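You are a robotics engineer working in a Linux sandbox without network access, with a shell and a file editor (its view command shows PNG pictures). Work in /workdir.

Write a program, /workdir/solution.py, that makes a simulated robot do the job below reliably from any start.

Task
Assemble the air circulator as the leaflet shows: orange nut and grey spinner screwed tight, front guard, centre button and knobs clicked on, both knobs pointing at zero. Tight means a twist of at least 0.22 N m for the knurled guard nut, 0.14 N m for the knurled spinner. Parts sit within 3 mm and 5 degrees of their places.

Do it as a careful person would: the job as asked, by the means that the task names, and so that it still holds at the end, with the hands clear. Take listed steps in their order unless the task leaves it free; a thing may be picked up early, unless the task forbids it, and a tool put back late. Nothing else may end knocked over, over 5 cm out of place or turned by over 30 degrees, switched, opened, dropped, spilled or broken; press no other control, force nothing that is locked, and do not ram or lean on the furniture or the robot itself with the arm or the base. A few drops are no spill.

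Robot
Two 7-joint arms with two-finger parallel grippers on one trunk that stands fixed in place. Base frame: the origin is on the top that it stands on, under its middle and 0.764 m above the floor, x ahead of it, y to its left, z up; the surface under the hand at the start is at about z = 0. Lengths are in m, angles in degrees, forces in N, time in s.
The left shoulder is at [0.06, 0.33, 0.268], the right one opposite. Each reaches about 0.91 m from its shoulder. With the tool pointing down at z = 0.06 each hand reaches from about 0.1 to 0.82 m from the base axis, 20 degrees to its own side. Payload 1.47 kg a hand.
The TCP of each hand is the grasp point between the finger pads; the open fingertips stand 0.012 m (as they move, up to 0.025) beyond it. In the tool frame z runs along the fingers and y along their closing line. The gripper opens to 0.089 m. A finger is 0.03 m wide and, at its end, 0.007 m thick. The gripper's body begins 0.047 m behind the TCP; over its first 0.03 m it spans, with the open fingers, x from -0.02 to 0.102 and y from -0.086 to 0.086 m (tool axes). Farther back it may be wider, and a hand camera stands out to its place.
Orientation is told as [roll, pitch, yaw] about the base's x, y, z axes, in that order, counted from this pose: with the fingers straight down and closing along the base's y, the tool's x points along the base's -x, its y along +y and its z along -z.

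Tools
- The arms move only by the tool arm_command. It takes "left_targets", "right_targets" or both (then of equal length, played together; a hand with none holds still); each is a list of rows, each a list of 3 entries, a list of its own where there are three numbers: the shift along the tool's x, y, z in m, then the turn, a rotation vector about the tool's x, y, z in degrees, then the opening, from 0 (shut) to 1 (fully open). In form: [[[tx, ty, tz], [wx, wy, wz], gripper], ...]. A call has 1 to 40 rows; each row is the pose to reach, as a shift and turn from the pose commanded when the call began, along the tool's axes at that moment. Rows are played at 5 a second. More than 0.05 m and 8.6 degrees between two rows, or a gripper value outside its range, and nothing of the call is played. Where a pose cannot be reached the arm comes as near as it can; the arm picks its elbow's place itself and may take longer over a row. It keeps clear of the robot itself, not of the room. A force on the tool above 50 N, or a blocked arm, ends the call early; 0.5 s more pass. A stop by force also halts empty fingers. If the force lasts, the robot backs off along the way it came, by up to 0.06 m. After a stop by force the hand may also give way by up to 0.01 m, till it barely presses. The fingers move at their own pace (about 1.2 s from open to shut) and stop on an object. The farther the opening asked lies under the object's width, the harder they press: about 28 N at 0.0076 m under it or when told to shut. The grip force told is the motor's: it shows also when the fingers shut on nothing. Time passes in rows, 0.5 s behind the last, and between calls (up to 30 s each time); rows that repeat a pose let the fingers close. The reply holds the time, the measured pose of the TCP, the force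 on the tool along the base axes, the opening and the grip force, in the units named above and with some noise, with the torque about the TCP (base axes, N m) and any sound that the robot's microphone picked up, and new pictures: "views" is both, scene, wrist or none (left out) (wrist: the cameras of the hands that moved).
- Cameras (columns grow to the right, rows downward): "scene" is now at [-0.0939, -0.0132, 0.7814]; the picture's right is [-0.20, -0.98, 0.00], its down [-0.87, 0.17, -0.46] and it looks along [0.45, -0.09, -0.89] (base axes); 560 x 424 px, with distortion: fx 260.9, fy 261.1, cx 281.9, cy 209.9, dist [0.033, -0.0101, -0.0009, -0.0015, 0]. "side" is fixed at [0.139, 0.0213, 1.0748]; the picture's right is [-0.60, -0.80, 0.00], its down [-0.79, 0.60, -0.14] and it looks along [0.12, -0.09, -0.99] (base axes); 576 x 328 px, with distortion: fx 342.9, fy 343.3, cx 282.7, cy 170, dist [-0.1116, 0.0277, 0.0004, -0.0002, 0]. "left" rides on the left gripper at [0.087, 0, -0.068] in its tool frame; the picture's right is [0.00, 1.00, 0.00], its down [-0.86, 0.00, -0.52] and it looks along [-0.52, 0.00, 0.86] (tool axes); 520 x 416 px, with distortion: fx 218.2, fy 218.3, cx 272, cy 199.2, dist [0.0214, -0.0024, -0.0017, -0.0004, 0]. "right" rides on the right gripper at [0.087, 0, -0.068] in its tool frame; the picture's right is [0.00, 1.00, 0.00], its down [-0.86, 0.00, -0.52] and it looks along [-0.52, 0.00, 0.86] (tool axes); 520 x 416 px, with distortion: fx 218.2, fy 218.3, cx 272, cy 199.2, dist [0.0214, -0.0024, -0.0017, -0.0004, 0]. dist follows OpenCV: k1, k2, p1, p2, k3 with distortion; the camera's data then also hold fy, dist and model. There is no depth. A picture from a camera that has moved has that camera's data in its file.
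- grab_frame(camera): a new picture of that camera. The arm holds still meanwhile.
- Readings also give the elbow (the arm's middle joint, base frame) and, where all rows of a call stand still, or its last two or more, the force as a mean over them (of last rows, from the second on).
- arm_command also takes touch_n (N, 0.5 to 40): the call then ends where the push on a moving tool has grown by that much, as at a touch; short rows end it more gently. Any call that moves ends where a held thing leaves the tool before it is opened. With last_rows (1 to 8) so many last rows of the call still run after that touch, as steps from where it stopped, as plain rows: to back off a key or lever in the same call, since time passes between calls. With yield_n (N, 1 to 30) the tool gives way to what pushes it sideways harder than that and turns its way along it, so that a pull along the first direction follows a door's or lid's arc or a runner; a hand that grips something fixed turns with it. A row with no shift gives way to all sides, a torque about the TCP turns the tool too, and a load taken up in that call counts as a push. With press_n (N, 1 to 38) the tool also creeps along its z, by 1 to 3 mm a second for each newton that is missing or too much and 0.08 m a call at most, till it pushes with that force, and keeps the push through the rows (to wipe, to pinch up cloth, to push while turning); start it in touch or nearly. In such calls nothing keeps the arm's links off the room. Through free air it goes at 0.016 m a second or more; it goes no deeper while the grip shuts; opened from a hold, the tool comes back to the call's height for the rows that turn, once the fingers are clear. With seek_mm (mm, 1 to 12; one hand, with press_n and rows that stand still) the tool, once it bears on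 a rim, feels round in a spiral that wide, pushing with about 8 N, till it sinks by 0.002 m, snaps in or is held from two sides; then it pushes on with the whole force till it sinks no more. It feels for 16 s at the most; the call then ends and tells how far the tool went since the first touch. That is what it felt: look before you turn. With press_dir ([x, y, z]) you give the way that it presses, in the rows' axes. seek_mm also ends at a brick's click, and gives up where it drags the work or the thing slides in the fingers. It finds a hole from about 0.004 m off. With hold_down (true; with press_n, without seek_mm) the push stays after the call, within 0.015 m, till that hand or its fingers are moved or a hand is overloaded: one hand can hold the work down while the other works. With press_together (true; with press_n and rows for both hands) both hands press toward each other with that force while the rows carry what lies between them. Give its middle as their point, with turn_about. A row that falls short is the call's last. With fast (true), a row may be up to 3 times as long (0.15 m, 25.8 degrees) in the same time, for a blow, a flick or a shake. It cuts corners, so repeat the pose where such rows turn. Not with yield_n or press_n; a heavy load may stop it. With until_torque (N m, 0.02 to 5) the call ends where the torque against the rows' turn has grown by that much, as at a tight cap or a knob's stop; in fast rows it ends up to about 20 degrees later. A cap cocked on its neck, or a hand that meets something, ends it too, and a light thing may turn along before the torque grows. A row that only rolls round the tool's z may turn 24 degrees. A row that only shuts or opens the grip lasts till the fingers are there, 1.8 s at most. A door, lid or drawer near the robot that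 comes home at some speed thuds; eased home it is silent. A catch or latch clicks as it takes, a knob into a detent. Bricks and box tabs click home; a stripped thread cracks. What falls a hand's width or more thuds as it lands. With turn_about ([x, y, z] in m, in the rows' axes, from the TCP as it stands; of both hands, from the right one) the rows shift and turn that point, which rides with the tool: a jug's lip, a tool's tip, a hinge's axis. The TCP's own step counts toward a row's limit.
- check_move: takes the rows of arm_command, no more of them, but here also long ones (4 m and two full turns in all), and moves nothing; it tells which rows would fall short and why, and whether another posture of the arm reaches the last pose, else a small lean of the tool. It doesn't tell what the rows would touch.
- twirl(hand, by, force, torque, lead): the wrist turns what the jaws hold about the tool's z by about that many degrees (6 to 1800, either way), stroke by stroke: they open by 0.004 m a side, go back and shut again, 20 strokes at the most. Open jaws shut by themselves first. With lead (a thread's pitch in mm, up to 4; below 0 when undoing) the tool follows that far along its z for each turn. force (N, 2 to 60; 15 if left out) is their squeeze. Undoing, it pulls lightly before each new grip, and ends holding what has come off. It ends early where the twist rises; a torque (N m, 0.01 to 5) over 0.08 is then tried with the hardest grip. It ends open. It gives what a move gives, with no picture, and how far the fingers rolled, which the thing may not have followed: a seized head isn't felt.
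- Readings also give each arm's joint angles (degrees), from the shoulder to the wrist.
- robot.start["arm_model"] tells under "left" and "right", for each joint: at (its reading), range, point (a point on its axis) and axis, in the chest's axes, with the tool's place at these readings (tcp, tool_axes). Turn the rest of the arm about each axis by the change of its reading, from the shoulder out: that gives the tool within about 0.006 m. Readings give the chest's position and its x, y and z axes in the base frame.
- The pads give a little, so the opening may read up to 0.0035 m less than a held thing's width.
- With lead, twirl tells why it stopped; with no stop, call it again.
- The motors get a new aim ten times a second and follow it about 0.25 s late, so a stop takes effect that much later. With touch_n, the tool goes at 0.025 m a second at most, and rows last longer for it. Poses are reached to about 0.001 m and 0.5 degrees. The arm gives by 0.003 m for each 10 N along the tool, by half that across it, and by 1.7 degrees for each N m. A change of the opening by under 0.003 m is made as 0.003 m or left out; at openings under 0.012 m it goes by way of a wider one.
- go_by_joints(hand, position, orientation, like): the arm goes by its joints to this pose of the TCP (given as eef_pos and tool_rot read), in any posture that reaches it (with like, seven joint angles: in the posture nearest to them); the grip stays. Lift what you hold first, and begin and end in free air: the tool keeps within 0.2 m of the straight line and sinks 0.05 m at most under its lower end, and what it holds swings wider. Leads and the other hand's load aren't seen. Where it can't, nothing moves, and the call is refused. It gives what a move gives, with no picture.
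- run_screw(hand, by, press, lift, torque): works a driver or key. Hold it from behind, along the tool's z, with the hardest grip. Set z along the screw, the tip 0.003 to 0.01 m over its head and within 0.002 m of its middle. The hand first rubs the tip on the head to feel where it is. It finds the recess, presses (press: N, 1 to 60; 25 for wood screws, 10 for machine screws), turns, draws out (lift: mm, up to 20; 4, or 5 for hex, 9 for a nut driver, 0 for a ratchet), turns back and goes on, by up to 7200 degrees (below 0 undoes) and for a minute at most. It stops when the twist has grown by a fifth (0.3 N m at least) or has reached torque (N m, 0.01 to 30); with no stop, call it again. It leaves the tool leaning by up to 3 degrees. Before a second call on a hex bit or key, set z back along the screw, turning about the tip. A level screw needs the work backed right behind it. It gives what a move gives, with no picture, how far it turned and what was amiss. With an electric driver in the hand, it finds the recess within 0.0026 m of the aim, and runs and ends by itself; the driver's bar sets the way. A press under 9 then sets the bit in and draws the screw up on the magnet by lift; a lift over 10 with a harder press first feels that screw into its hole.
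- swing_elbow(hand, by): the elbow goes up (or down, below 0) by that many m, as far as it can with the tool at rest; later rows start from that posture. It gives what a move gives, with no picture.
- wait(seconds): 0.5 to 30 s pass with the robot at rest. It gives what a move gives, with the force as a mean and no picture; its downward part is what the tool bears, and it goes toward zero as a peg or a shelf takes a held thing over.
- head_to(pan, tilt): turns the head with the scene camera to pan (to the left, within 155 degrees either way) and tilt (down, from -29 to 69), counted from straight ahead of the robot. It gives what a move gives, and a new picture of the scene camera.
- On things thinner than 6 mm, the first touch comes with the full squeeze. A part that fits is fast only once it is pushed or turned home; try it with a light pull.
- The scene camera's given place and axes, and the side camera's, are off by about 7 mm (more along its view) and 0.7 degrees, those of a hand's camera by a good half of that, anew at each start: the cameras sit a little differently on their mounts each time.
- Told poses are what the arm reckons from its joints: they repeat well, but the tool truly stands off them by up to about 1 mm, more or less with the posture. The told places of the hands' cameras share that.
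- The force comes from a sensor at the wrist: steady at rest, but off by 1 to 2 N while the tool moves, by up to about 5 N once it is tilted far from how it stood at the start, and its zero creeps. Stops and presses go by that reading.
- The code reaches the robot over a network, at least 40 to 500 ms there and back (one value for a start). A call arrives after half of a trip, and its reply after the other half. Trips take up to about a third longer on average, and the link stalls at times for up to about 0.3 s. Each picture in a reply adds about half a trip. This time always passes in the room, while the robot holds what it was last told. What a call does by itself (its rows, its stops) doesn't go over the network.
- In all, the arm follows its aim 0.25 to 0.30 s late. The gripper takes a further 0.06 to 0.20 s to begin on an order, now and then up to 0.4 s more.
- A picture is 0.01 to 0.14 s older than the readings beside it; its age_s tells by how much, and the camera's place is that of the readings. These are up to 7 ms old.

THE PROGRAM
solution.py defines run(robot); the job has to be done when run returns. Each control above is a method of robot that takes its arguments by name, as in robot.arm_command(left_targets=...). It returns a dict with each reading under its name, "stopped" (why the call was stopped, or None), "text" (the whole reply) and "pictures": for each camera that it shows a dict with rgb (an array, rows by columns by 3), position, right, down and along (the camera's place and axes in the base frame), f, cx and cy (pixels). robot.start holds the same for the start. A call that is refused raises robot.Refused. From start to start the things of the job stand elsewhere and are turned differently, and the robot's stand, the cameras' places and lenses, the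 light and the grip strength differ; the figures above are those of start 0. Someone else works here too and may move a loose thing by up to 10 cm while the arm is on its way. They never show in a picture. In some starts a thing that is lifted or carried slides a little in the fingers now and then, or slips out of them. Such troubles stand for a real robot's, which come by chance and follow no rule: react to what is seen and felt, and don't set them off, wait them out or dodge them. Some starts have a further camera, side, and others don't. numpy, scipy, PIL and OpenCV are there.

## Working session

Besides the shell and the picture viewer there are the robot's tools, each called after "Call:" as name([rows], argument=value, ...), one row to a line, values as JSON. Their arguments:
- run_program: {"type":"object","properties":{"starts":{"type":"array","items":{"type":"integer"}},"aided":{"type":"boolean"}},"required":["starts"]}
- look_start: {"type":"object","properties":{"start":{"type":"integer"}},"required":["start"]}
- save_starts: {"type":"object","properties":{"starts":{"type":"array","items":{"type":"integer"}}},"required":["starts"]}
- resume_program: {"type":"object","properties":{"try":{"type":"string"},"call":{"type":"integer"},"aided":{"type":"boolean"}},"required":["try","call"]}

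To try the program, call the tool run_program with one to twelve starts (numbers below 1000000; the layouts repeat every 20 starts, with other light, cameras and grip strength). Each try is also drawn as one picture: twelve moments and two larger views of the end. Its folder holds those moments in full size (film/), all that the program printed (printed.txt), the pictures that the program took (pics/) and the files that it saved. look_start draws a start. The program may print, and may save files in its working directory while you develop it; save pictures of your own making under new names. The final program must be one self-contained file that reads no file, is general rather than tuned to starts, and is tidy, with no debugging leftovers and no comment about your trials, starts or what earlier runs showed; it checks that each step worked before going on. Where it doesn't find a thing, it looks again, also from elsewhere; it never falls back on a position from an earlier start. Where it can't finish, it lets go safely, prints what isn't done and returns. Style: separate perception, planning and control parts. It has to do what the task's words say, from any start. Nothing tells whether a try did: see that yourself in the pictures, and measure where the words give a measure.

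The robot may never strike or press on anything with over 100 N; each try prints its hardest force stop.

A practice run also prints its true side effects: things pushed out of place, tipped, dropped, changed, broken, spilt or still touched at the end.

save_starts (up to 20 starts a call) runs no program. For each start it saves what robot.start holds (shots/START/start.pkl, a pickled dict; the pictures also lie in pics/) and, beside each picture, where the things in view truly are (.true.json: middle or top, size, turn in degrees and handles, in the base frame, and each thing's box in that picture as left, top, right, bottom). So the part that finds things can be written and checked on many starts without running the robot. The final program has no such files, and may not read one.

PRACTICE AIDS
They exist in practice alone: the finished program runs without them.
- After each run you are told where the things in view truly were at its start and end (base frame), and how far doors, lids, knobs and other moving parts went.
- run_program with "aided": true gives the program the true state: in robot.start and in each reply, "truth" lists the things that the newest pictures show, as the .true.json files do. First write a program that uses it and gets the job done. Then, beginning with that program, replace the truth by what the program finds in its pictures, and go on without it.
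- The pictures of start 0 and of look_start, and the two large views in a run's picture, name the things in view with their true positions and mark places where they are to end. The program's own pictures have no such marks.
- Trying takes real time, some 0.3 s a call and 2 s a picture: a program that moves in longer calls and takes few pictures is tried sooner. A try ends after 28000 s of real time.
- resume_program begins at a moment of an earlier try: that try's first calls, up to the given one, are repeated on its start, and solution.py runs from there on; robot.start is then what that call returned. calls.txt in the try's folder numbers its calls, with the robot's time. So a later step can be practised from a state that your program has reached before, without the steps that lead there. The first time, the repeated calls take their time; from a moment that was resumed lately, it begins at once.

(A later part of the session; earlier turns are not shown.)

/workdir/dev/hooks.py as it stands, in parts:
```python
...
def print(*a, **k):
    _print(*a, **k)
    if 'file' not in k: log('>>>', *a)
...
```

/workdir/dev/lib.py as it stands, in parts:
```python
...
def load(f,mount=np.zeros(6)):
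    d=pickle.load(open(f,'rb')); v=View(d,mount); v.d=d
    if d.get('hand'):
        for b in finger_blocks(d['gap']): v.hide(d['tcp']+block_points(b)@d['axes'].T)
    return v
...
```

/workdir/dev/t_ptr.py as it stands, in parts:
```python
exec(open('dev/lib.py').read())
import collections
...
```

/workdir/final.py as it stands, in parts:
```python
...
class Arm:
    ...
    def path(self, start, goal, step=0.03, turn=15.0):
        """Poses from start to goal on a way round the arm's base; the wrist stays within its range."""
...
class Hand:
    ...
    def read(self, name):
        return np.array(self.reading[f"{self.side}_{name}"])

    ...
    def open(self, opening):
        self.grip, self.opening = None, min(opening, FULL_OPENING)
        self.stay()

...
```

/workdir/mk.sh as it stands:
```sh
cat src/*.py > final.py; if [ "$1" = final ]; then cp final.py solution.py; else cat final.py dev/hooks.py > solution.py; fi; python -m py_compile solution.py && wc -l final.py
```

```bash
cd /workdir; sh mk.sh; for d in runs/049_start*; do echo "== $d"; grep -nE ">>>" $d/log.txt | cut -c1-110 | awk -F'>>>' '{print $2}' | uniq -c | cut -c1-100 | head -20; done
```

```text
1566 final.py
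== runs/049_start102
      2  Trying again: the motor stand does not show as it should.
      1  Trying again: the front guard slipped out of the fingers.
      1  Trying again: the front guard has moved.
      6  Trying again: the motor stand does not show as it should.
      1  Stopped: the front guard could not be mounted.
      1  Not done: the front guard is not mounted; the centre button is not mounted.
== runs/049_start104
      1  Trying again: the rotor slipped out of the fingers.
      1  Trying again: the front guard slipped out of the fingers.
      2  Trying again: the motor stand does not show as it should.
      1  Trying again: the front guard slipped out of the fingers.
      6  Trying again: the front guard is nowhere to be seen.
      1  Stopped: the front guard could not be mounted.
      1  Not done: the front guard is not mounted; the centre button is not mounted.
== runs/049_start107
      1  Trying again: the knob slipped out of the fingers.
      9  Trying again: the knob is nowhere to be seen.
      1  Stopped: the knob could not be mounted.
      1  Not done: the knob is not mounted; the knob is not mounted; the rear guard is not mounted; 
== runs/049_start109
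      9  Trying again: the motor stand does not show as it should.
      1  Trying again: the front guard slipped out of the fingers.
      1  Stopped: the front guard could not be mounted.
      1  Not done: the front guard is not mounted; the centre button is not mounted.
== runs/049_start111
      1  Trying again: the knob has moved.
     10  Trying again: the motor stand does not show as it should.
      1  Stopped: the front guard could not be mounted.
      1  Not done: the front guard is not mounted; the centre button is not mounted.
== runs/049_start114
      1  Trying again: the spinner slipped out of the fingers.
      9  Trying again: the spinner is nowhere to be seen.
      1  Stopped: the spinner could not be mounted.
      1  Not done: the rear guard is not mounted; the guard nut is not mounted; the rotor is not mou
== runs/049_start116
      2  Trying again: the motor stand does not show as it should.
      1  Trying again: the front guard slipped out of the fingers.
      2  Trying again: the motor stand does not show as it should.
      1  Trying again: the front guard slipped out of the fingers.
      4  Trying again: the motor stand does not show as it should.
      1  Stopped: the front guard could not be mounted.
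      1  Not done: the front guard is not mounted; the centre button is not mounted.
== runs/049_start118
      1  The air circulator is assembled.
== runs/049_start120
      1  Trying again: the motor stand does not show as it should.
      1  Trying again: the front guard slipped out of the fingers.
      3  Trying again: the motor stand does not show as it should.
      1  Trying again: the front guard slipped out of the fingers.
      4  Trying again: the motor stand does not show as it should.
      1  Stopped: the front guard could not be mounted.
      1  Not done: the front guard is not mounted; the centre button is not mounted.
== runs/049_start123
      1  Trying again: the rotor slipped out of the fingers.
      1  Trying again: the spinner does not go onto its place.
      1  Trying again: the spinner slipped out of the fingers.
      2  Trying again: the spinner does not go onto its place.
      1  Trying again: the spinner slipped out of the fingers.
      5  Trying again: the spinner is not where it was.
      1  Stopped: the spinner could not be mounted.
      1  Not done: the spinner is not mounted; the front guard is not mounted; the centre button is 
== runs/049_start125
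      1  Trying again: the motor stand does not show as it should.
      2  Trying again: the front guard slipped out of the fingers.
      1  Trying again: the motor stand does not show as it should.
      1  Trying again: the front guard slipped out of the fingers.
      4  Trying again: the motor stand does not show as it should.
      1  Trying again: the front guard slipped out of the fingers.
      1  Stopped: the front guard could not be mounted.
      1  Not done: the front guard is not mounted; the centre button is not mounted.
== runs/049_start128
      2  Trying again: the knob has moved.
      8  Trying again: no hand can bring the knob to the stand.
      1  Stopped: the knob could not be mounted.
      1  Not done: the knob is not mounted; the rear guard is not mounted; the guard nut is not moun
```

```bash
cd /workdir; for d in runs/0[34]*_start* ; do grep -nB3 "slipped out" $d/log.txt 2>/dev/null | grep -vE "^--" | awk -v d=$d '{l[NR]=$0} END{for(i=1;i<=NR;i++) if (l[i] ~ /slipped out/) print d, substr(l[i-1],1,170)}' ; done | cut -c6-
```

```text
030_start22 97- 156.0 l knob:mount.put_down.travel arm_co3  [0.3844 0.2154 0.0545] h-60.1 l18.6 F[-0.4 -0.4 -0.3] Mz-0.03 g0.0 q3 8 stopped in row 3 (left hand): the held thing left 
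034_start22 449- 990.7 r front:mount.lift arm_co3  [ 0.367  -0.2     0.0832] h19.7 l0.1 F[ 0.2 -0.8  1.3] Mz0.03 g0.0097 q3 1 stopped in row 1 (right hand): the held thing left the t
034_start22 485-1038.1 r front:mount.lift arm_co3  [ 0.3685 -0.1991  0.1421] h20.1 l-0.1 F[ 0.  -0.7  0.7] Mz0.01 g0.0167 q3 1 stopped in row 3 (right hand): the held thing left the 
049_start102 591-1180.6 r front:mount.lift arm_co3  [ 0.3504 -0.2022  0.0863] h20.0 l-0.1 F[-0.9 -0.6 -0.1] Mz0.0 g0.0097 q3 1 stopped in row 1 (right hand): the held thing left the t
049_start104 469- 820.5 l rotor:mount.lift arm_co3  [0.2141 0.2469 0.0728] h-20.0 l19.0 F[-0.2  0.5  0.1] Mz0.01 g0.0 q3 2 stopped in row 1 (left hand): the held thing left the tool; 
049_start104 619-1123.0 r front:mount.lift arm_co3  [ 0.3587 -0.1876  0.1421] h30.1 l-0.2 F[-0.7 -0.2 -0.5] Mz-0.01 g0.0325 q3 1 stopped in row 3 (right hand): the held thing left the
049_start104 768-1300.6 r front:mount.inspect_stand.travel go_by_  [0.3111 0.0827 0.28  ] h30.4 l-0.1 F[-0.8  0.4 -0.4] Mz0.0 g0.0216 q3 15 stopped (right hand): the held thing left t
049_start107 103- 130.7 l knob:mount.travel go_by_  [0.2526 0.0754 0.1048] h19.3 l12.9 F[0.1 0.2 0.4] Mz0.01 g0.0 q3 2 stopped (left hand): the held thing left the tool; the commanded
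049_start109 932-1625.8 r front:free.put_down.travel go_by_  [ 0.3516 -0.1184  0.261 ] h2.6 l-0.3 F[ 0.1  0.5 -0.1] Mz0.0 g0.0207 q3 1 heard: thud stopped (right hand): the held thing
049_start114 286- 351.0 r spinner:put_down.travel go_by_  [ 0.3885 -0.157   0.1005] h60.0 l6.7 F[ 0.  -0.4 -0.4] Mz-0.01 g0.0 q3 -7 stopped (right hand): the held thing left the tool;
049_start116 625-1056.5 r front:mount.lift arm_co3  [ 0.347  -0.4972  0.1427] h-30.1 l0.0 F[0.  0.4 0. ] Mz-0.02 g0.0282 q3 -1 stopped in row 3 (right hand): the held thing left the t
049_start116 764-1203.9 r front:mount.travel go_by_  [ 0.3097 -0.2304  0.2617] h20.1 l-0.3 F[-0.1  0.2  0.3] Mz-0.01 g0.023 q3 1 stopped (right hand): the held thing left the tool; th
049_start120 680-1317.5 r front:free.put_down.travel go_by_  [ 0.356  -0.2925  0.2606] h-23.1 l-0.1 F[-0.1  0.2 -0.3] Mz0.0 g0.0196 q3 1 heard: thud stopped (right hand): the held thi
049_start120 853-1562.1 r front:free.put_down.travel go_by_  [ 0.3478 -0.3524  0.2513] h-11.0 l-0.1 F[ 0.   0.3 -0.4] Mz-0.01 g0.0108 q3 -0 heard: thud stopped (right hand): the held 
049_start123 347- 670.7 l rotor:mount.travel go_by_  [0.4488 0.13   0.2305] h-29.9 l0.1 F[ 0.2 -0.1 -0.4] Mz-0.02 g0.0048 q3 0 stopped (left hand): the held thing left the tool; the c
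049_start123 525- 953.5 l spinner:mount.lift arm_co3  [ 0.2576 -0.089   0.1111] h-59.9 l0.2 F[ 0.6 -0.2 -0.8] Mz-0.02 g0.0 q3 20 stopped in row 3 (left hand): the held thing left the 
049_start123 829-1473.3 l spinner:free.put_down.travel arm_co7  [ 0.2776 -0.0498  0.108 ] h-60.0 l-0.3 F[ 1.   0.1 -0.9] Mz-0.01 g0.0 q3 9 heard: thud stopped in row 5 (left hand): th
049_start125 559- 957.9 r front:mount.lift arm_co1  [ 0.39   -0.2251  0.0837] h20.0 l0.1 F[-0.8 -0.9  0.2] Mz0.01 g0.0095 q3 0 stopped in row 1 (right hand): the held thing left the t
049_start125 597- 994.0 r front:mount.travel arm_co4  [ 0.3905 -0.2262  0.2627] h20.2 l-0.0 F[-0.2 -1.1 -1.1] Mz0.0 g0.0328 q3 1 heard: thud stopped in row 4 (right hand): the held th
049_start125 681-1078.3 r front:mount.lift arm_co3  [ 0.3885 -0.226   0.0958] h20.1 l-0.0 F[-0.4 -1.3 -1.3] Mz-0.01 g0.0165 q3 1 stopped in row 1 (right hand): the held thing left the
049_start125 887-1291.5 r front:free.put_down.travel go_by_  [ 0.4018 -0.1415  0.261 ] h0.6 l-0.2 F[ 0.3 -1.6 -1.2] Mz0.0 g0.0208 q3 0 stopped (right hand): the held thing left the to
```

```bash
cd /workdir; grep -l "left the tool" runs/*/log.txt | tr '\n' ' '; echo; grep -h "left the tool" runs/038*/log.txt runs/03[5-7]*/log.txt runs/04[0-8]*/log.txt | cut -c1-200; for d in runs/049_start*; do echo $d grips: $(grep -c "close_on arm_co1" $d/log.txt) slips: $(grep -c "slipped out" $d/log.txt); done;  for d in runs/038_start*; do echo $d $(grep ">>>" $d/log.txt | cut -c4-60 | tr '\n' ' '); done
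```

```text
runs/030_start22/log.txt runs/034_start22/log.txt runs/049_start102/log.txt runs/049_start104/log.txt runs/049_start107/log.txt runs/049_start109/log.txt runs/049_start114/log.txt runs/049_start116/log.txt runs/049_start120/log.txt runs/049_start123/log.txt runs/049_start125/log.txt 
runs/049_start102 grips: 17 slips: 1
runs/049_start104 grips: 13 slips: 3
runs/049_start107 grips: 1 slips: 1
runs/049_start109 grips: 17 slips: 1
runs/049_start111 grips: 18 slips: 0
runs/049_start114 grips: 6 slips: 1
runs/049_start116 grips: 16 slips: 2
runs/049_start118 grips: 9 slips: 0
runs/049_start120 grips: 18 slips: 2
runs/049_start123 grips: 9 slips: 3
runs/049_start125 grips: 16 slips: 4
runs/049_start128 grips: 1 slips: 0
runs/038_start60 The air circulator is assembled.
runs/038_start63 Trying again: the fingers did not close on the centre bu The air circulator is assembled.
runs/038_start73 The air circulator is assembled.
runs/038_start75 The air circulator is assembled.
runs/038_start81 The air circulator is assembled.
runs/038_start85 Trying again: the fingers did not close on the rotor. The air circulator is assembled.
runs/038_start86 The air circulator is assembled.
runs/038_start88 The air circulator is assembled.
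runs/038_start90 The air circulator is assembled.
runs/038_start92 The air circulator is assembled.
runs/038_start97 The air circulator is assembled.
runs/038_start99 The air circulator is assembled.grep: runs/03[5-7]*/log.txt: No such file or directory
grep: runs/04[0-8]*/log.txt: No such file or directory
```

```bash
cd /workdir; sed -n 545,600p runs/049_start125/log.txt | cut -c1-190
```

```text
        stand [0.3601 0.0439 0.009 ] yaw -0.3 q0.57 err [1.1 1.2 0. ] -1.3 tilt 0
 944.8 r front:mount.grasp arm_co1  [0.3601 0.0437 0.2469] h50.0 l0.1 F[-0.4 -1.1 -1. ] Mz0.0 g0.0635 q3 14
 946.6 r front:mount.grasp.travel go_by_  [ 0.393  -0.05    0.2368] h40.3 l0.2 F[-0.4 -0.7 -1. ] Mz-0.01 g0.0635 q3 2
 947.7 r front:mount.grasp.travel go_by_  [ 0.4017 -0.142   0.2255] h29.7 l0.1 F[-0.4 -0.9 -1.2] Mz0.0 g0.0635 q3 0
 948.7 r front:mount.grasp.travel go_by_  [ 0.3894 -0.2253  0.2147] h19.9 l0.1 F[-0.3 -0.7 -1.2] Mz0.0 g0.0635 q3 0
 950.5 r front:mount.grasp.travel arm_co2  [ 0.3898 -0.225   0.1708] h20.0 l0.1 F[-0.1 -0.9 -1.1] Mz0.0 g0.0635 q3 0
       look 075_front_locate.pkl 
        locate [ 0.3899 -0.2248  0.009 ] yaw 0.4 q0.88 err [0.9 1.2 0. ] -3.6 tilt 0
 951.8 r front:mount.grasp arm_co3  [ 0.3901 -0.2254  0.1046] h20.0 l-0.2 F[-0.4 -0.9 -1.1] Mz0.0 g0.0635 q3 0
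       look 076_front_locate.pkl 
        locate [ 0.3893 -0.2253  0.009 ] yaw 0.4 q0.80 err [ 0.3  0.7 -0. ] -3.6 tilt 0
 954.2 r front:grasp.close_on.feel arm_co8  [ 0.3894 -0.2249  0.07  ] h20.0 l-0.1 F[-0.2 -0.7 -1. ] Mz0.0 g0.0635 q3 1
 956.1 r front:mount.grasp.close_on arm_co1  [ 0.3893 -0.2249  0.0701] h20.1 l-0.2 F[ 0.  -0.8 -1. ] Mz0.02 g0.0475 q3 1
       look 077_front_grasp.pkl held est-true [ 0.1342  0.0393 -0.0019] tilt 0 yaw -3.6
 957.9 r front:mount.lift arm_co1  [ 0.39   -0.2251  0.0837] h20.0 l0.1 F[-0.8 -0.9  0.2] Mz0.01 g0.0095 q3 0 stopped in row 1 (right hand): the held thing left the tool; the commanded pose 
>>> Trying again: the front guard slipped out of the fingers.
 959.1 r front:recover.free arm_co1  [ 0.3901 -0.2251  0.0837] h20.0 l0.1 F[-0.1 -1.1 -0.8] Mz-0.01 g0.0208 q3 0
 960.6 r front:recover.travel arm_co4  [ 0.3889 -0.2255  0.2186] h20.0 l-0.1 F[-0.1 -1.1 -1.1] Mz0.0 g0.0208 q3 1
 962.4 r front:recover.travel go_by_  [ 0.4012 -0.1427  0.2291] h30.3 l-0.1 F[-0.1 -1.2 -1. ] Mz0.0 g0.0208 q3 1
 963.5 r front:recover.travel go_by_  [ 0.3926 -0.0506  0.2396] h40.8 l0.0 F[ 0.  -1.  -0.9] Mz0.01 g0.0208 q3 7
 964.5 r front:recover.travel go_by_  [0.3597 0.0438 0.2501] h51.2 l0.1 F[-0.4 -0.9 -1.2] Mz0.0 g0.0208 q3 13
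       look 078_front_recover.pkl 
       look 079_front_inspect_stand.pkl 
        stand [0.3602 0.0439 0.009 ] yaw -0.3 q0.56 err [1.2 1.2 0. ] -1.3 tilt 0
 966.6 r front:recover.find.travel go_by_  [ 0.3926 -0.0499  0.2384] h40.2 l-0.0 F[-0.2 -1.  -1. ] Mz0.0 g0.0208 q3 8
 968.4 r front:recover.find.travel go_by_  [ 0.4019 -0.14    0.2262] h28.8 l-0.1 F[-0.2 -1.1 -1.2] Mz0.0 g0.0208 q3 0
 969.6 r front:recover.find.travel go_by_  [ 0.3901 -0.2245  0.2152] h17.7 l-0.2 F[-0.2 -1.  -0.9] Mz0.0 g0.0208 q3 1
 971.2 r front:recover.find.travel arm_co1  [ 0.3899 -0.2256  0.2004] h17.7 l0.3 F[-0.1 -1.  -1. ] Mz0.0 g0.0208 q3 0
       look 080_front_find.pkl 
        found [ 0.3908 -0.2253  0.009 ] yaw 0.0 q0.76 err [1.8 0.7 0. ] -2.0 tilt 0
        PLAN front guard right lean 0.0 pick 20 put 50 cost 0.0
 972.5 r front:mount.travel arm_co1  [ 0.3903 -0.2255  0.215 ] h17.7 l0.3 F[ 0.1 -1.  -1. ] Mz0.0 g0.0208 q3 0
 974.4 r front:mount.travel go_by_  [ 0.4018 -0.1429  0.2257] h28.5 l0.3 F[-0.2 -1.  -1. ] Mz0.0 g0.0208 q3 0
 975.4 r front:mount.travel go_by_  [ 0.3927 -0.05    0.2367] h39.5 l-0.0 F[-0.4 -1.1 -1.1] Mz0.0 g0.0208 q3 6
 976.5 r front:mount.travel go_by_  [0.3599 0.0436 0.2465] h50.2 l0.1 F[-0.3 -1.  -1.1] Mz0.01 g0.0208 q3 12
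       look 081_front_inspect_stand.pkl 
        stand [0.3598 0.044  0.009 ] yaw -0.3 q0.58 err [0.8 1.4 0. ] -1.3 tilt 0
 979.0 r front:mount.grasp arm_co1  [0.3602 0.044  0.2466] h50.2 l-0.0 F[-0.1 -1.1 -1.1] Mz0.0 g0.064 q3 12
 980.2 r front:mount.grasp.travel go_by_  [ 0.393  -0.0501  0.2363] h40.1 l-0.0 F[-0.4 -0.7 -0.8] Mz0.0 g0.064 q3 7
 982.0 r front:mount.grasp.travel go_by_  [ 0.4031 -0.1405  0.2253] h30.2 l-0.0 F[-0.1 -1.  -1.1] Mz-0.01 g0.064 q3 2
 983.0 r front:mount.grasp.travel go_by_  [ 0.3905 -0.2248  0.2147] h20.1 l-0.1 F[-0.2 -1.2 -1.2] Mz0.0 g0.064 q3 0
 984.9 r front:mount.grasp.travel arm_co2  [ 0.391  -0.2259  0.1706] h19.7 l-0.0 F[-0.1 -0.9 -0.9] Mz0.0 g0.064 q3 0
       look 082_front_locate.pkl 
        locate [ 0.3908 -0.2258  0.009 ] yaw 0.0 q0.86 err [1.8 0.2 0. ] -2.0 tilt 0
 986.2 r front:mount.grasp arm_co3  [ 0.3905 -0.2258  0.1044] h20.2 l0.1 F[ 0.  -1.1 -1.1] Mz0.0 g0.064 q3 1
       look 083_front_locate.pkl 
        locate [ 0.3898 -0.2261  0.009 ] yaw 0.0 q0.70 err [ 0.8 -0.1 -0. ] -2.0 tilt 0
 988.5 r front:grasp.close_on.feel arm_co8  [ 0.3905 -0.2255  0.07  ] h20.2 l0.1 F[-0.3 -1.1 -1.1] Mz0.0 g0.064 q3 1
 990.5 r front:mount.grasp.close_on arm_co1  [ 0.3907 -0.2255  0.0703] h20.3 l0.0 F[-0.3 -0.7 -0.8] Mz0.02 g0.0475 q3 1
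       look 084_front_grasp.pkl held est-true [ 0.747   0.1475 -0.0055] tilt 0 yaw -2.0
 991.4 r front:mount.lift arm_co1  [ 0.3901 -0.226   0.0817] h20.1 l-0.0 F[-0.2 -1.  -1.8] Mz-0.01 g0.0475 q3 0
 992.6 r front:mount.lift arm_co3  [ 0.3903 -0.2263  0.1421] h20.2 l-0.1 F[-0.2 -0.8 -1.9] Mz-0.01 g0.0475 q3 1
 994.0 r front:mount.travel arm_co4  [ 0.3905 -0.2262  0.2627] h20.2 l-0.0 F[-0.2 -1.1 -1.1] Mz0.0 g0.0328 q3 1 heard: thud stopped in row 4 (right hand): the held thing left the tool; the c
>>> Trying again: the front guard slipped out of the fingers.
 995.6 r front:recover.free arm_co1  [ 0.3907 -0.2261  0.2626] h20.2 l-0.0 F[-0.3 -0.8 -1.1] Mz0.0 g0.0447 q3 1
 997.4 r front:recover.travel go_by_  [ 0.4028 -0.1421  0.258 ] h30.5 l0.2 F[-0.2 -0.9 -1.1] Mz0.0 g0.0447 q3 1
```

```bash
cd /workdir; for s in 107 114 104 123; do echo $s; ls runs/049_start$s/*.pkl | sed 's/.*\///' | grep -E "find|recover" | head -6 | tr '\n' ' '; echo; done; cat > dev/v3.py <<'E'
exec(open('dev/lib.py').read())
# usage: v3.py cols run_start:prefix ... : whole looks
ims=[]
for a in sys.argv[2:]:
    s,p=a.split(':'); f=sorted(glob.glob(f'runs/*{s}/{p}*.pkl'))[-1]
    im=np.ascontiguousarray(pickle.load(open(f,'rb'))['rgb'][:,:,::-1]); cv2.putText(im,s+' '+os.path.basename(f)[:-4],(3,14),0,0.5,(0,255,255),1); ims.append(im)
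tile(ims,int(sys.argv[1]),'v/a.png')
E
grep -nE "look [0-9]+_(knob|front|rotor|spinner)_(find|recover)" runs/049_start104/log.txt | tail -60 | head -8; grep -nE "look [0-9]+_(knob|front|rotor|spinner)_(find|recover)" runs/049_start123/log.txt | head
```

```text
107
019_knob_recover.pkl 021_knob_find.pkl 022_knob_find.pkl 023_knob_find.pkl 034_knob_recover.pkl 036_knob_find.pkl 
114
048_spinner_recover.pkl 050_spinner_find.pkl 051_spinner_find.pkl 052_spinner_find.pkl 063_spinner_recover.pkl 065_spinner_find.pkl 
104
057_rotor_recover.pkl 059_rotor_find.pkl 077_front_recover.pkl 079_front_find.pkl 088_front_recover.pkl 098_front_recover.pkl 
123
051_rotor_recover.pkl 058_spinner_recover.pkl 064_spinner_recover.pkl 066_spinner_find.pkl 072_spinner_recover.pkl 079_spinner_recover.pkl 
475:       look 057_rotor_recover.pkl 
482:       look 059_rotor_find.pkl 
626:       look 077_front_recover.pkl 
632:       look 079_front_find.pkl 
683:       look 088_front_recover.pkl 
733:       look 098_front_recover.pkl 
772:       look 107_front_recover.pkl 
776:       look 109_front_find.pkl 
351:       look 051_rotor_recover.pkl 
504:       look 058_spinner_recover.pkl 
532:       look 064_spinner_recover.pkl 
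538:       look 066_spinner_find.pkl 
687:       look 072_spinner_recover.pkl 
835:       look 079_spinner_recover.pkl 
839:       look 081_spinner_find.pkl 
857:       look 085_spinner_recover.pkl 
863:       look 087_spinner_find.pkl 
880:       look 090_spinner_recover.pkl 
```

```bash
cd /workdir; python dev/v3.py 3 049_start107:021 049_start114:050 049_start123:051 049_start104:107 049_start104:109 049_start123:087
```

```text
(no output)
```

View /workdir/v/a.png

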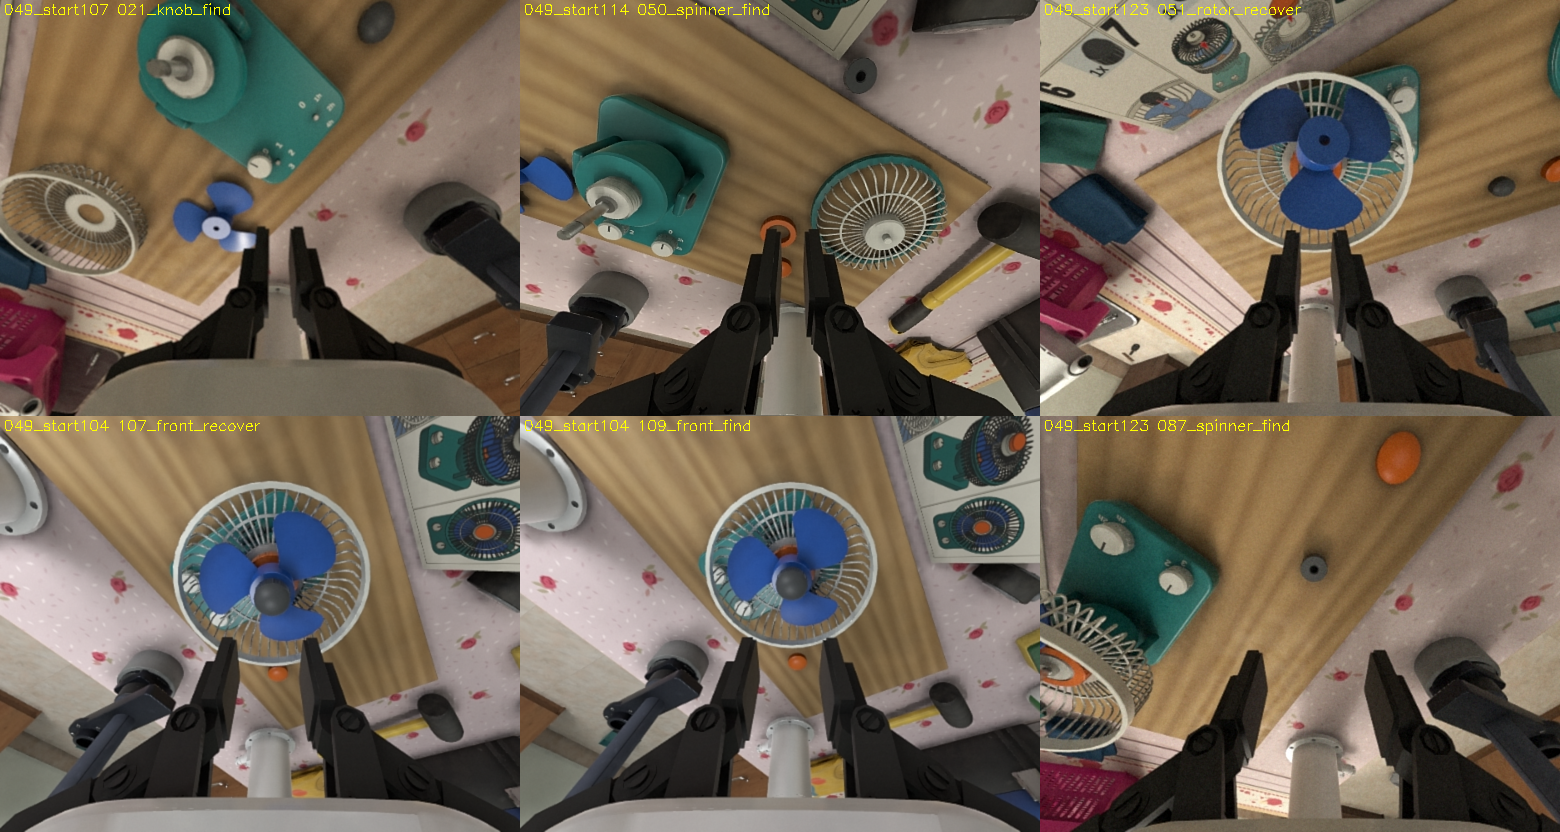

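```bash
cd /workdir; ls runs/038_start60 | grep -v pkl; ls runs | tr '\n' ' ' | cut -c1-1800; echo; grep -nE "front:(mount|grasp).*(close_on|lift|travel)" runs/038_start75/log.txt | tail -14 | cut -c1-150; grep -c . runs/038_start75/calls.txt; sed -n 100,106p runs/049_start107/calls.txt | cut -c1-200
```

```text
calls.txt
film
film.png
log.txt
pics
printed.txt
solution.py
002_start12 003_start12 004_start12 005_start12 006_start12 007_start12 008_start12 009_start12 010_start12 011_start5 012_start5 013_start5 014_start5 015_start5 016_start5 017_start5 018_start5 019_start5 020_start5 021_start5 022_start5 023_start5 024_start5 025_start5 026_start12 027_start20 027_start23 028_start20 028_start26 028_start28 028_start31 028_start36 028_start38 028_start42 028_start50 029_start21 030_start22 030_start30 030_start41 030_start46 031_start41 032_start41 033_start41 034_start22 034_start60 034_start63 034_start64 034_start67 034_start69 034_start71 034_start73 034_start74 034_start75 034_start76 034_start78 035_start73 036_start60 037_start69 038_start60 038_start63 038_start73 038_start75 038_start81 038_start85 038_start86 038_start88 038_start90 038_start92 038_start97 038_start99 039_start88 040_start88 041_start88 042_start88 043_start88 044_start88 045_start88 046_start63 047_start63 048_start63 049_start102 049_start104 049_start107 049_start109 049_start111 049_start114 049_start116 049_start118 049_start120 049_start123 049_start125 049_start128 

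454: 918.5 r front:mount.travel go_by_  [ 0.3769 -0.1373  0.2473] h29.9 l-0.1 F[-0.3  0.4 -0.1] Mz0.03 g0.0457 q3 1
458: 921.9 r front:mount.grasp.travel go_by_  [ 0.3956 -0.2764  0.231 ] h9.9 l-0.1 F[-0.1  0.2  0. ] Mz0.03 g0.0637 q3 0
459: 923.5 r front:mount.grasp.travel go_by_  [ 0.3602 -0.4     0.2153] h-9.9 l-0.0 F[-0.1  0.7  0. ] Mz0.03 g0.0637 q3 -1
460: 924.8 r front:mount.grasp.travel arm_co2  [ 0.3599 -0.3992  0.1695] h-10.3 l0.1 F[-0.4  0.5  0.2] Mz0.03 g0.0637 q3 -0
466: 929.5 r front:grasp.close_on.feel arm_co8  [ 0.3603 -0.4001  0.0697] h-9.8 l-0.0 F[-0.2  0.5  0.1] Mz0.03 g0.0637 q3 -1
467: 931.8 r front:mount.grasp.close_on arm_co1  [ 0.3604 -0.4001  0.07  ] h-9.8 l-0.1 F[-0.4  0.3  0.1] Mz0.03 g0.0472 q3 -1
469: 933.5 r front:mount.lift arm_co1  [ 0.3601 -0.3998  0.0819] h-9.8 l-0.1 F[-0.3  0.4 -0.4] Mz0.02 g0.0472 q3 -1
470: 934.9 r front:mount.lift arm_co3  [ 0.3601 -0.3998  0.142 ] h-9.8 l-0.0 F[-0.1  0.4 -0.5] Mz0.03 g0.0472 q3 -1
471: 936.4 r front:mount.travel arm_co3  [ 0.3601 -0.3988  0.2617] h-9.8 l-0.0 F[-0.3  0.4 -0.5] Mz0.03 g0.0472 q3 -1
472: 938.6 r front:mount.travel go_by_  [ 0.3945 -0.2768  0.262 ] h10.1 l0.1 F[-0.2  0.2 -0.5] Mz0.03 g0.0472 q3 0
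473: 940.2 r front:mount.travel go_by_  [ 0.3758 -0.1374  0.262 ] h30.0 l-0.0 F[-0.3  0.5 -0.4] Mz0.02 g0.0472 q3 1
474: 941.4 r front:mount.travel arm_co2  [ 0.3777 -0.139   0.2217] h29.8 l-0.1 F[-0.4  0.8 -0.3] Mz0.03 g0.0472 q3 1
478
100 135.8 s grab_frame
101 138.0 s go_by_joints
102 138.1 s grab_frame
103 140.8 s go_by_joints
104 142.6 s go_by_joints
105 142.7 s grab_frame
106 144.9 s go_by_joints
```

```bash
cd /workdir; cat > /tmp/a.py <<'E'
exec(open('dev/lib.py').read())
for f,k in (('runs/049_start123/051*','rotor'),('runs/049_start123/087*','spinner'),('runs/049_start107/021*','knob')):
    d=pickle.load(open(glob.glob(f)[0],'rb'))
    for t in d['truth']:
        if k in t['name']: print(t)
st=pickle.load(open(sorted(glob.glob('shots/*/start.pkl'))[0],'rb'))
m=st['arm_model']['left']; print(m['range']); print(np.array(m['point']), np.array(m['tcp']))
print([ (t['name'],t['centre'],t['size']) for t in d['truth']])
E
python /tmp/a.py; ls shots | tr '\n' ' '; ls dev
```

```text
{'name': 'fan rotor', 'centre': [0.47, 0.108, 0.14], 'size': [0.125, 0.126, 0.026], 'yaw': -107.0, 'tilt': 39, 'foot_top_z': [0.076, 0.204]}
{'name': 'knurled spinner', 'centre': [0.265, -0.042, 0.019], 'size': [0.03, 0.03, 0.02], 'yaw': -119.0, 'tilt': 180, 'foot_top_z': [0.009, 0.029]}
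{'name': 'fan control knob', 'centre': [0.267, 0.087, 0.046], 'size': [0.027, 0.027, 0.017], 'yaw': -82.0, 'tilt': 0, 'foot_top_z': [0.037, 0.054]}
{'name': 'fan control knob', 'centre': [0.249, -0.248, 0.018], 'size': [0.027, 0.027, 0.017], 'yaw': -91.0, 'tilt': 0, 'foot_top_z': [0.009, 0.026]}
[[-175.0, 175.0], [-116.0, 118.0], [-175.0, 175.0], [-3.0, 181.0], [-175.0, 175.0], [-95.0, 178.0], [-175.0, 175.0]]
[[ 0.06  0.33  0.  ]
 [ 0.06  0.33  0.  ]
 [ 0.07  0.32  0.29]
 [ 0.1   0.28  0.29]
 [ 0.34  0.03  0.3 ]
 [ 0.34  0.03  0.3 ]
 [ 0.39 -0.03  0.21]] [ 0.39 -0.03  0.06]
0 1 10 11 12 13 14 15 16 17 18 19 2 3 4 5 6 7 8 9 collect.py
crop.py
ctl1.py
dims.py
dims2.py
dims3.py
ed.py
hooks.py
lib.py
t_aim.py
t_cal.py
t_ch.py
t_false.py
t_grip.py
t_held.py
t_loc.py
t_plan.py
t_ptr.py
t_rec.py
t_search.py
t_seat.py
t_st.py
t_sum.py
v.py
v2.py
v3.py
x1.py
x_knob.py
x_push.py
x_push2.py
x_stiff.py
x_tight.py
x_tight2.pyTraceback (most recent call last):
  File "/tmp/a.py", line 8, in <module>
    print([ (t['name'],t['centre'],t['size']) for t in d['truth']])
                                   ~^^^^^^^^
KeyError: 'size'
```

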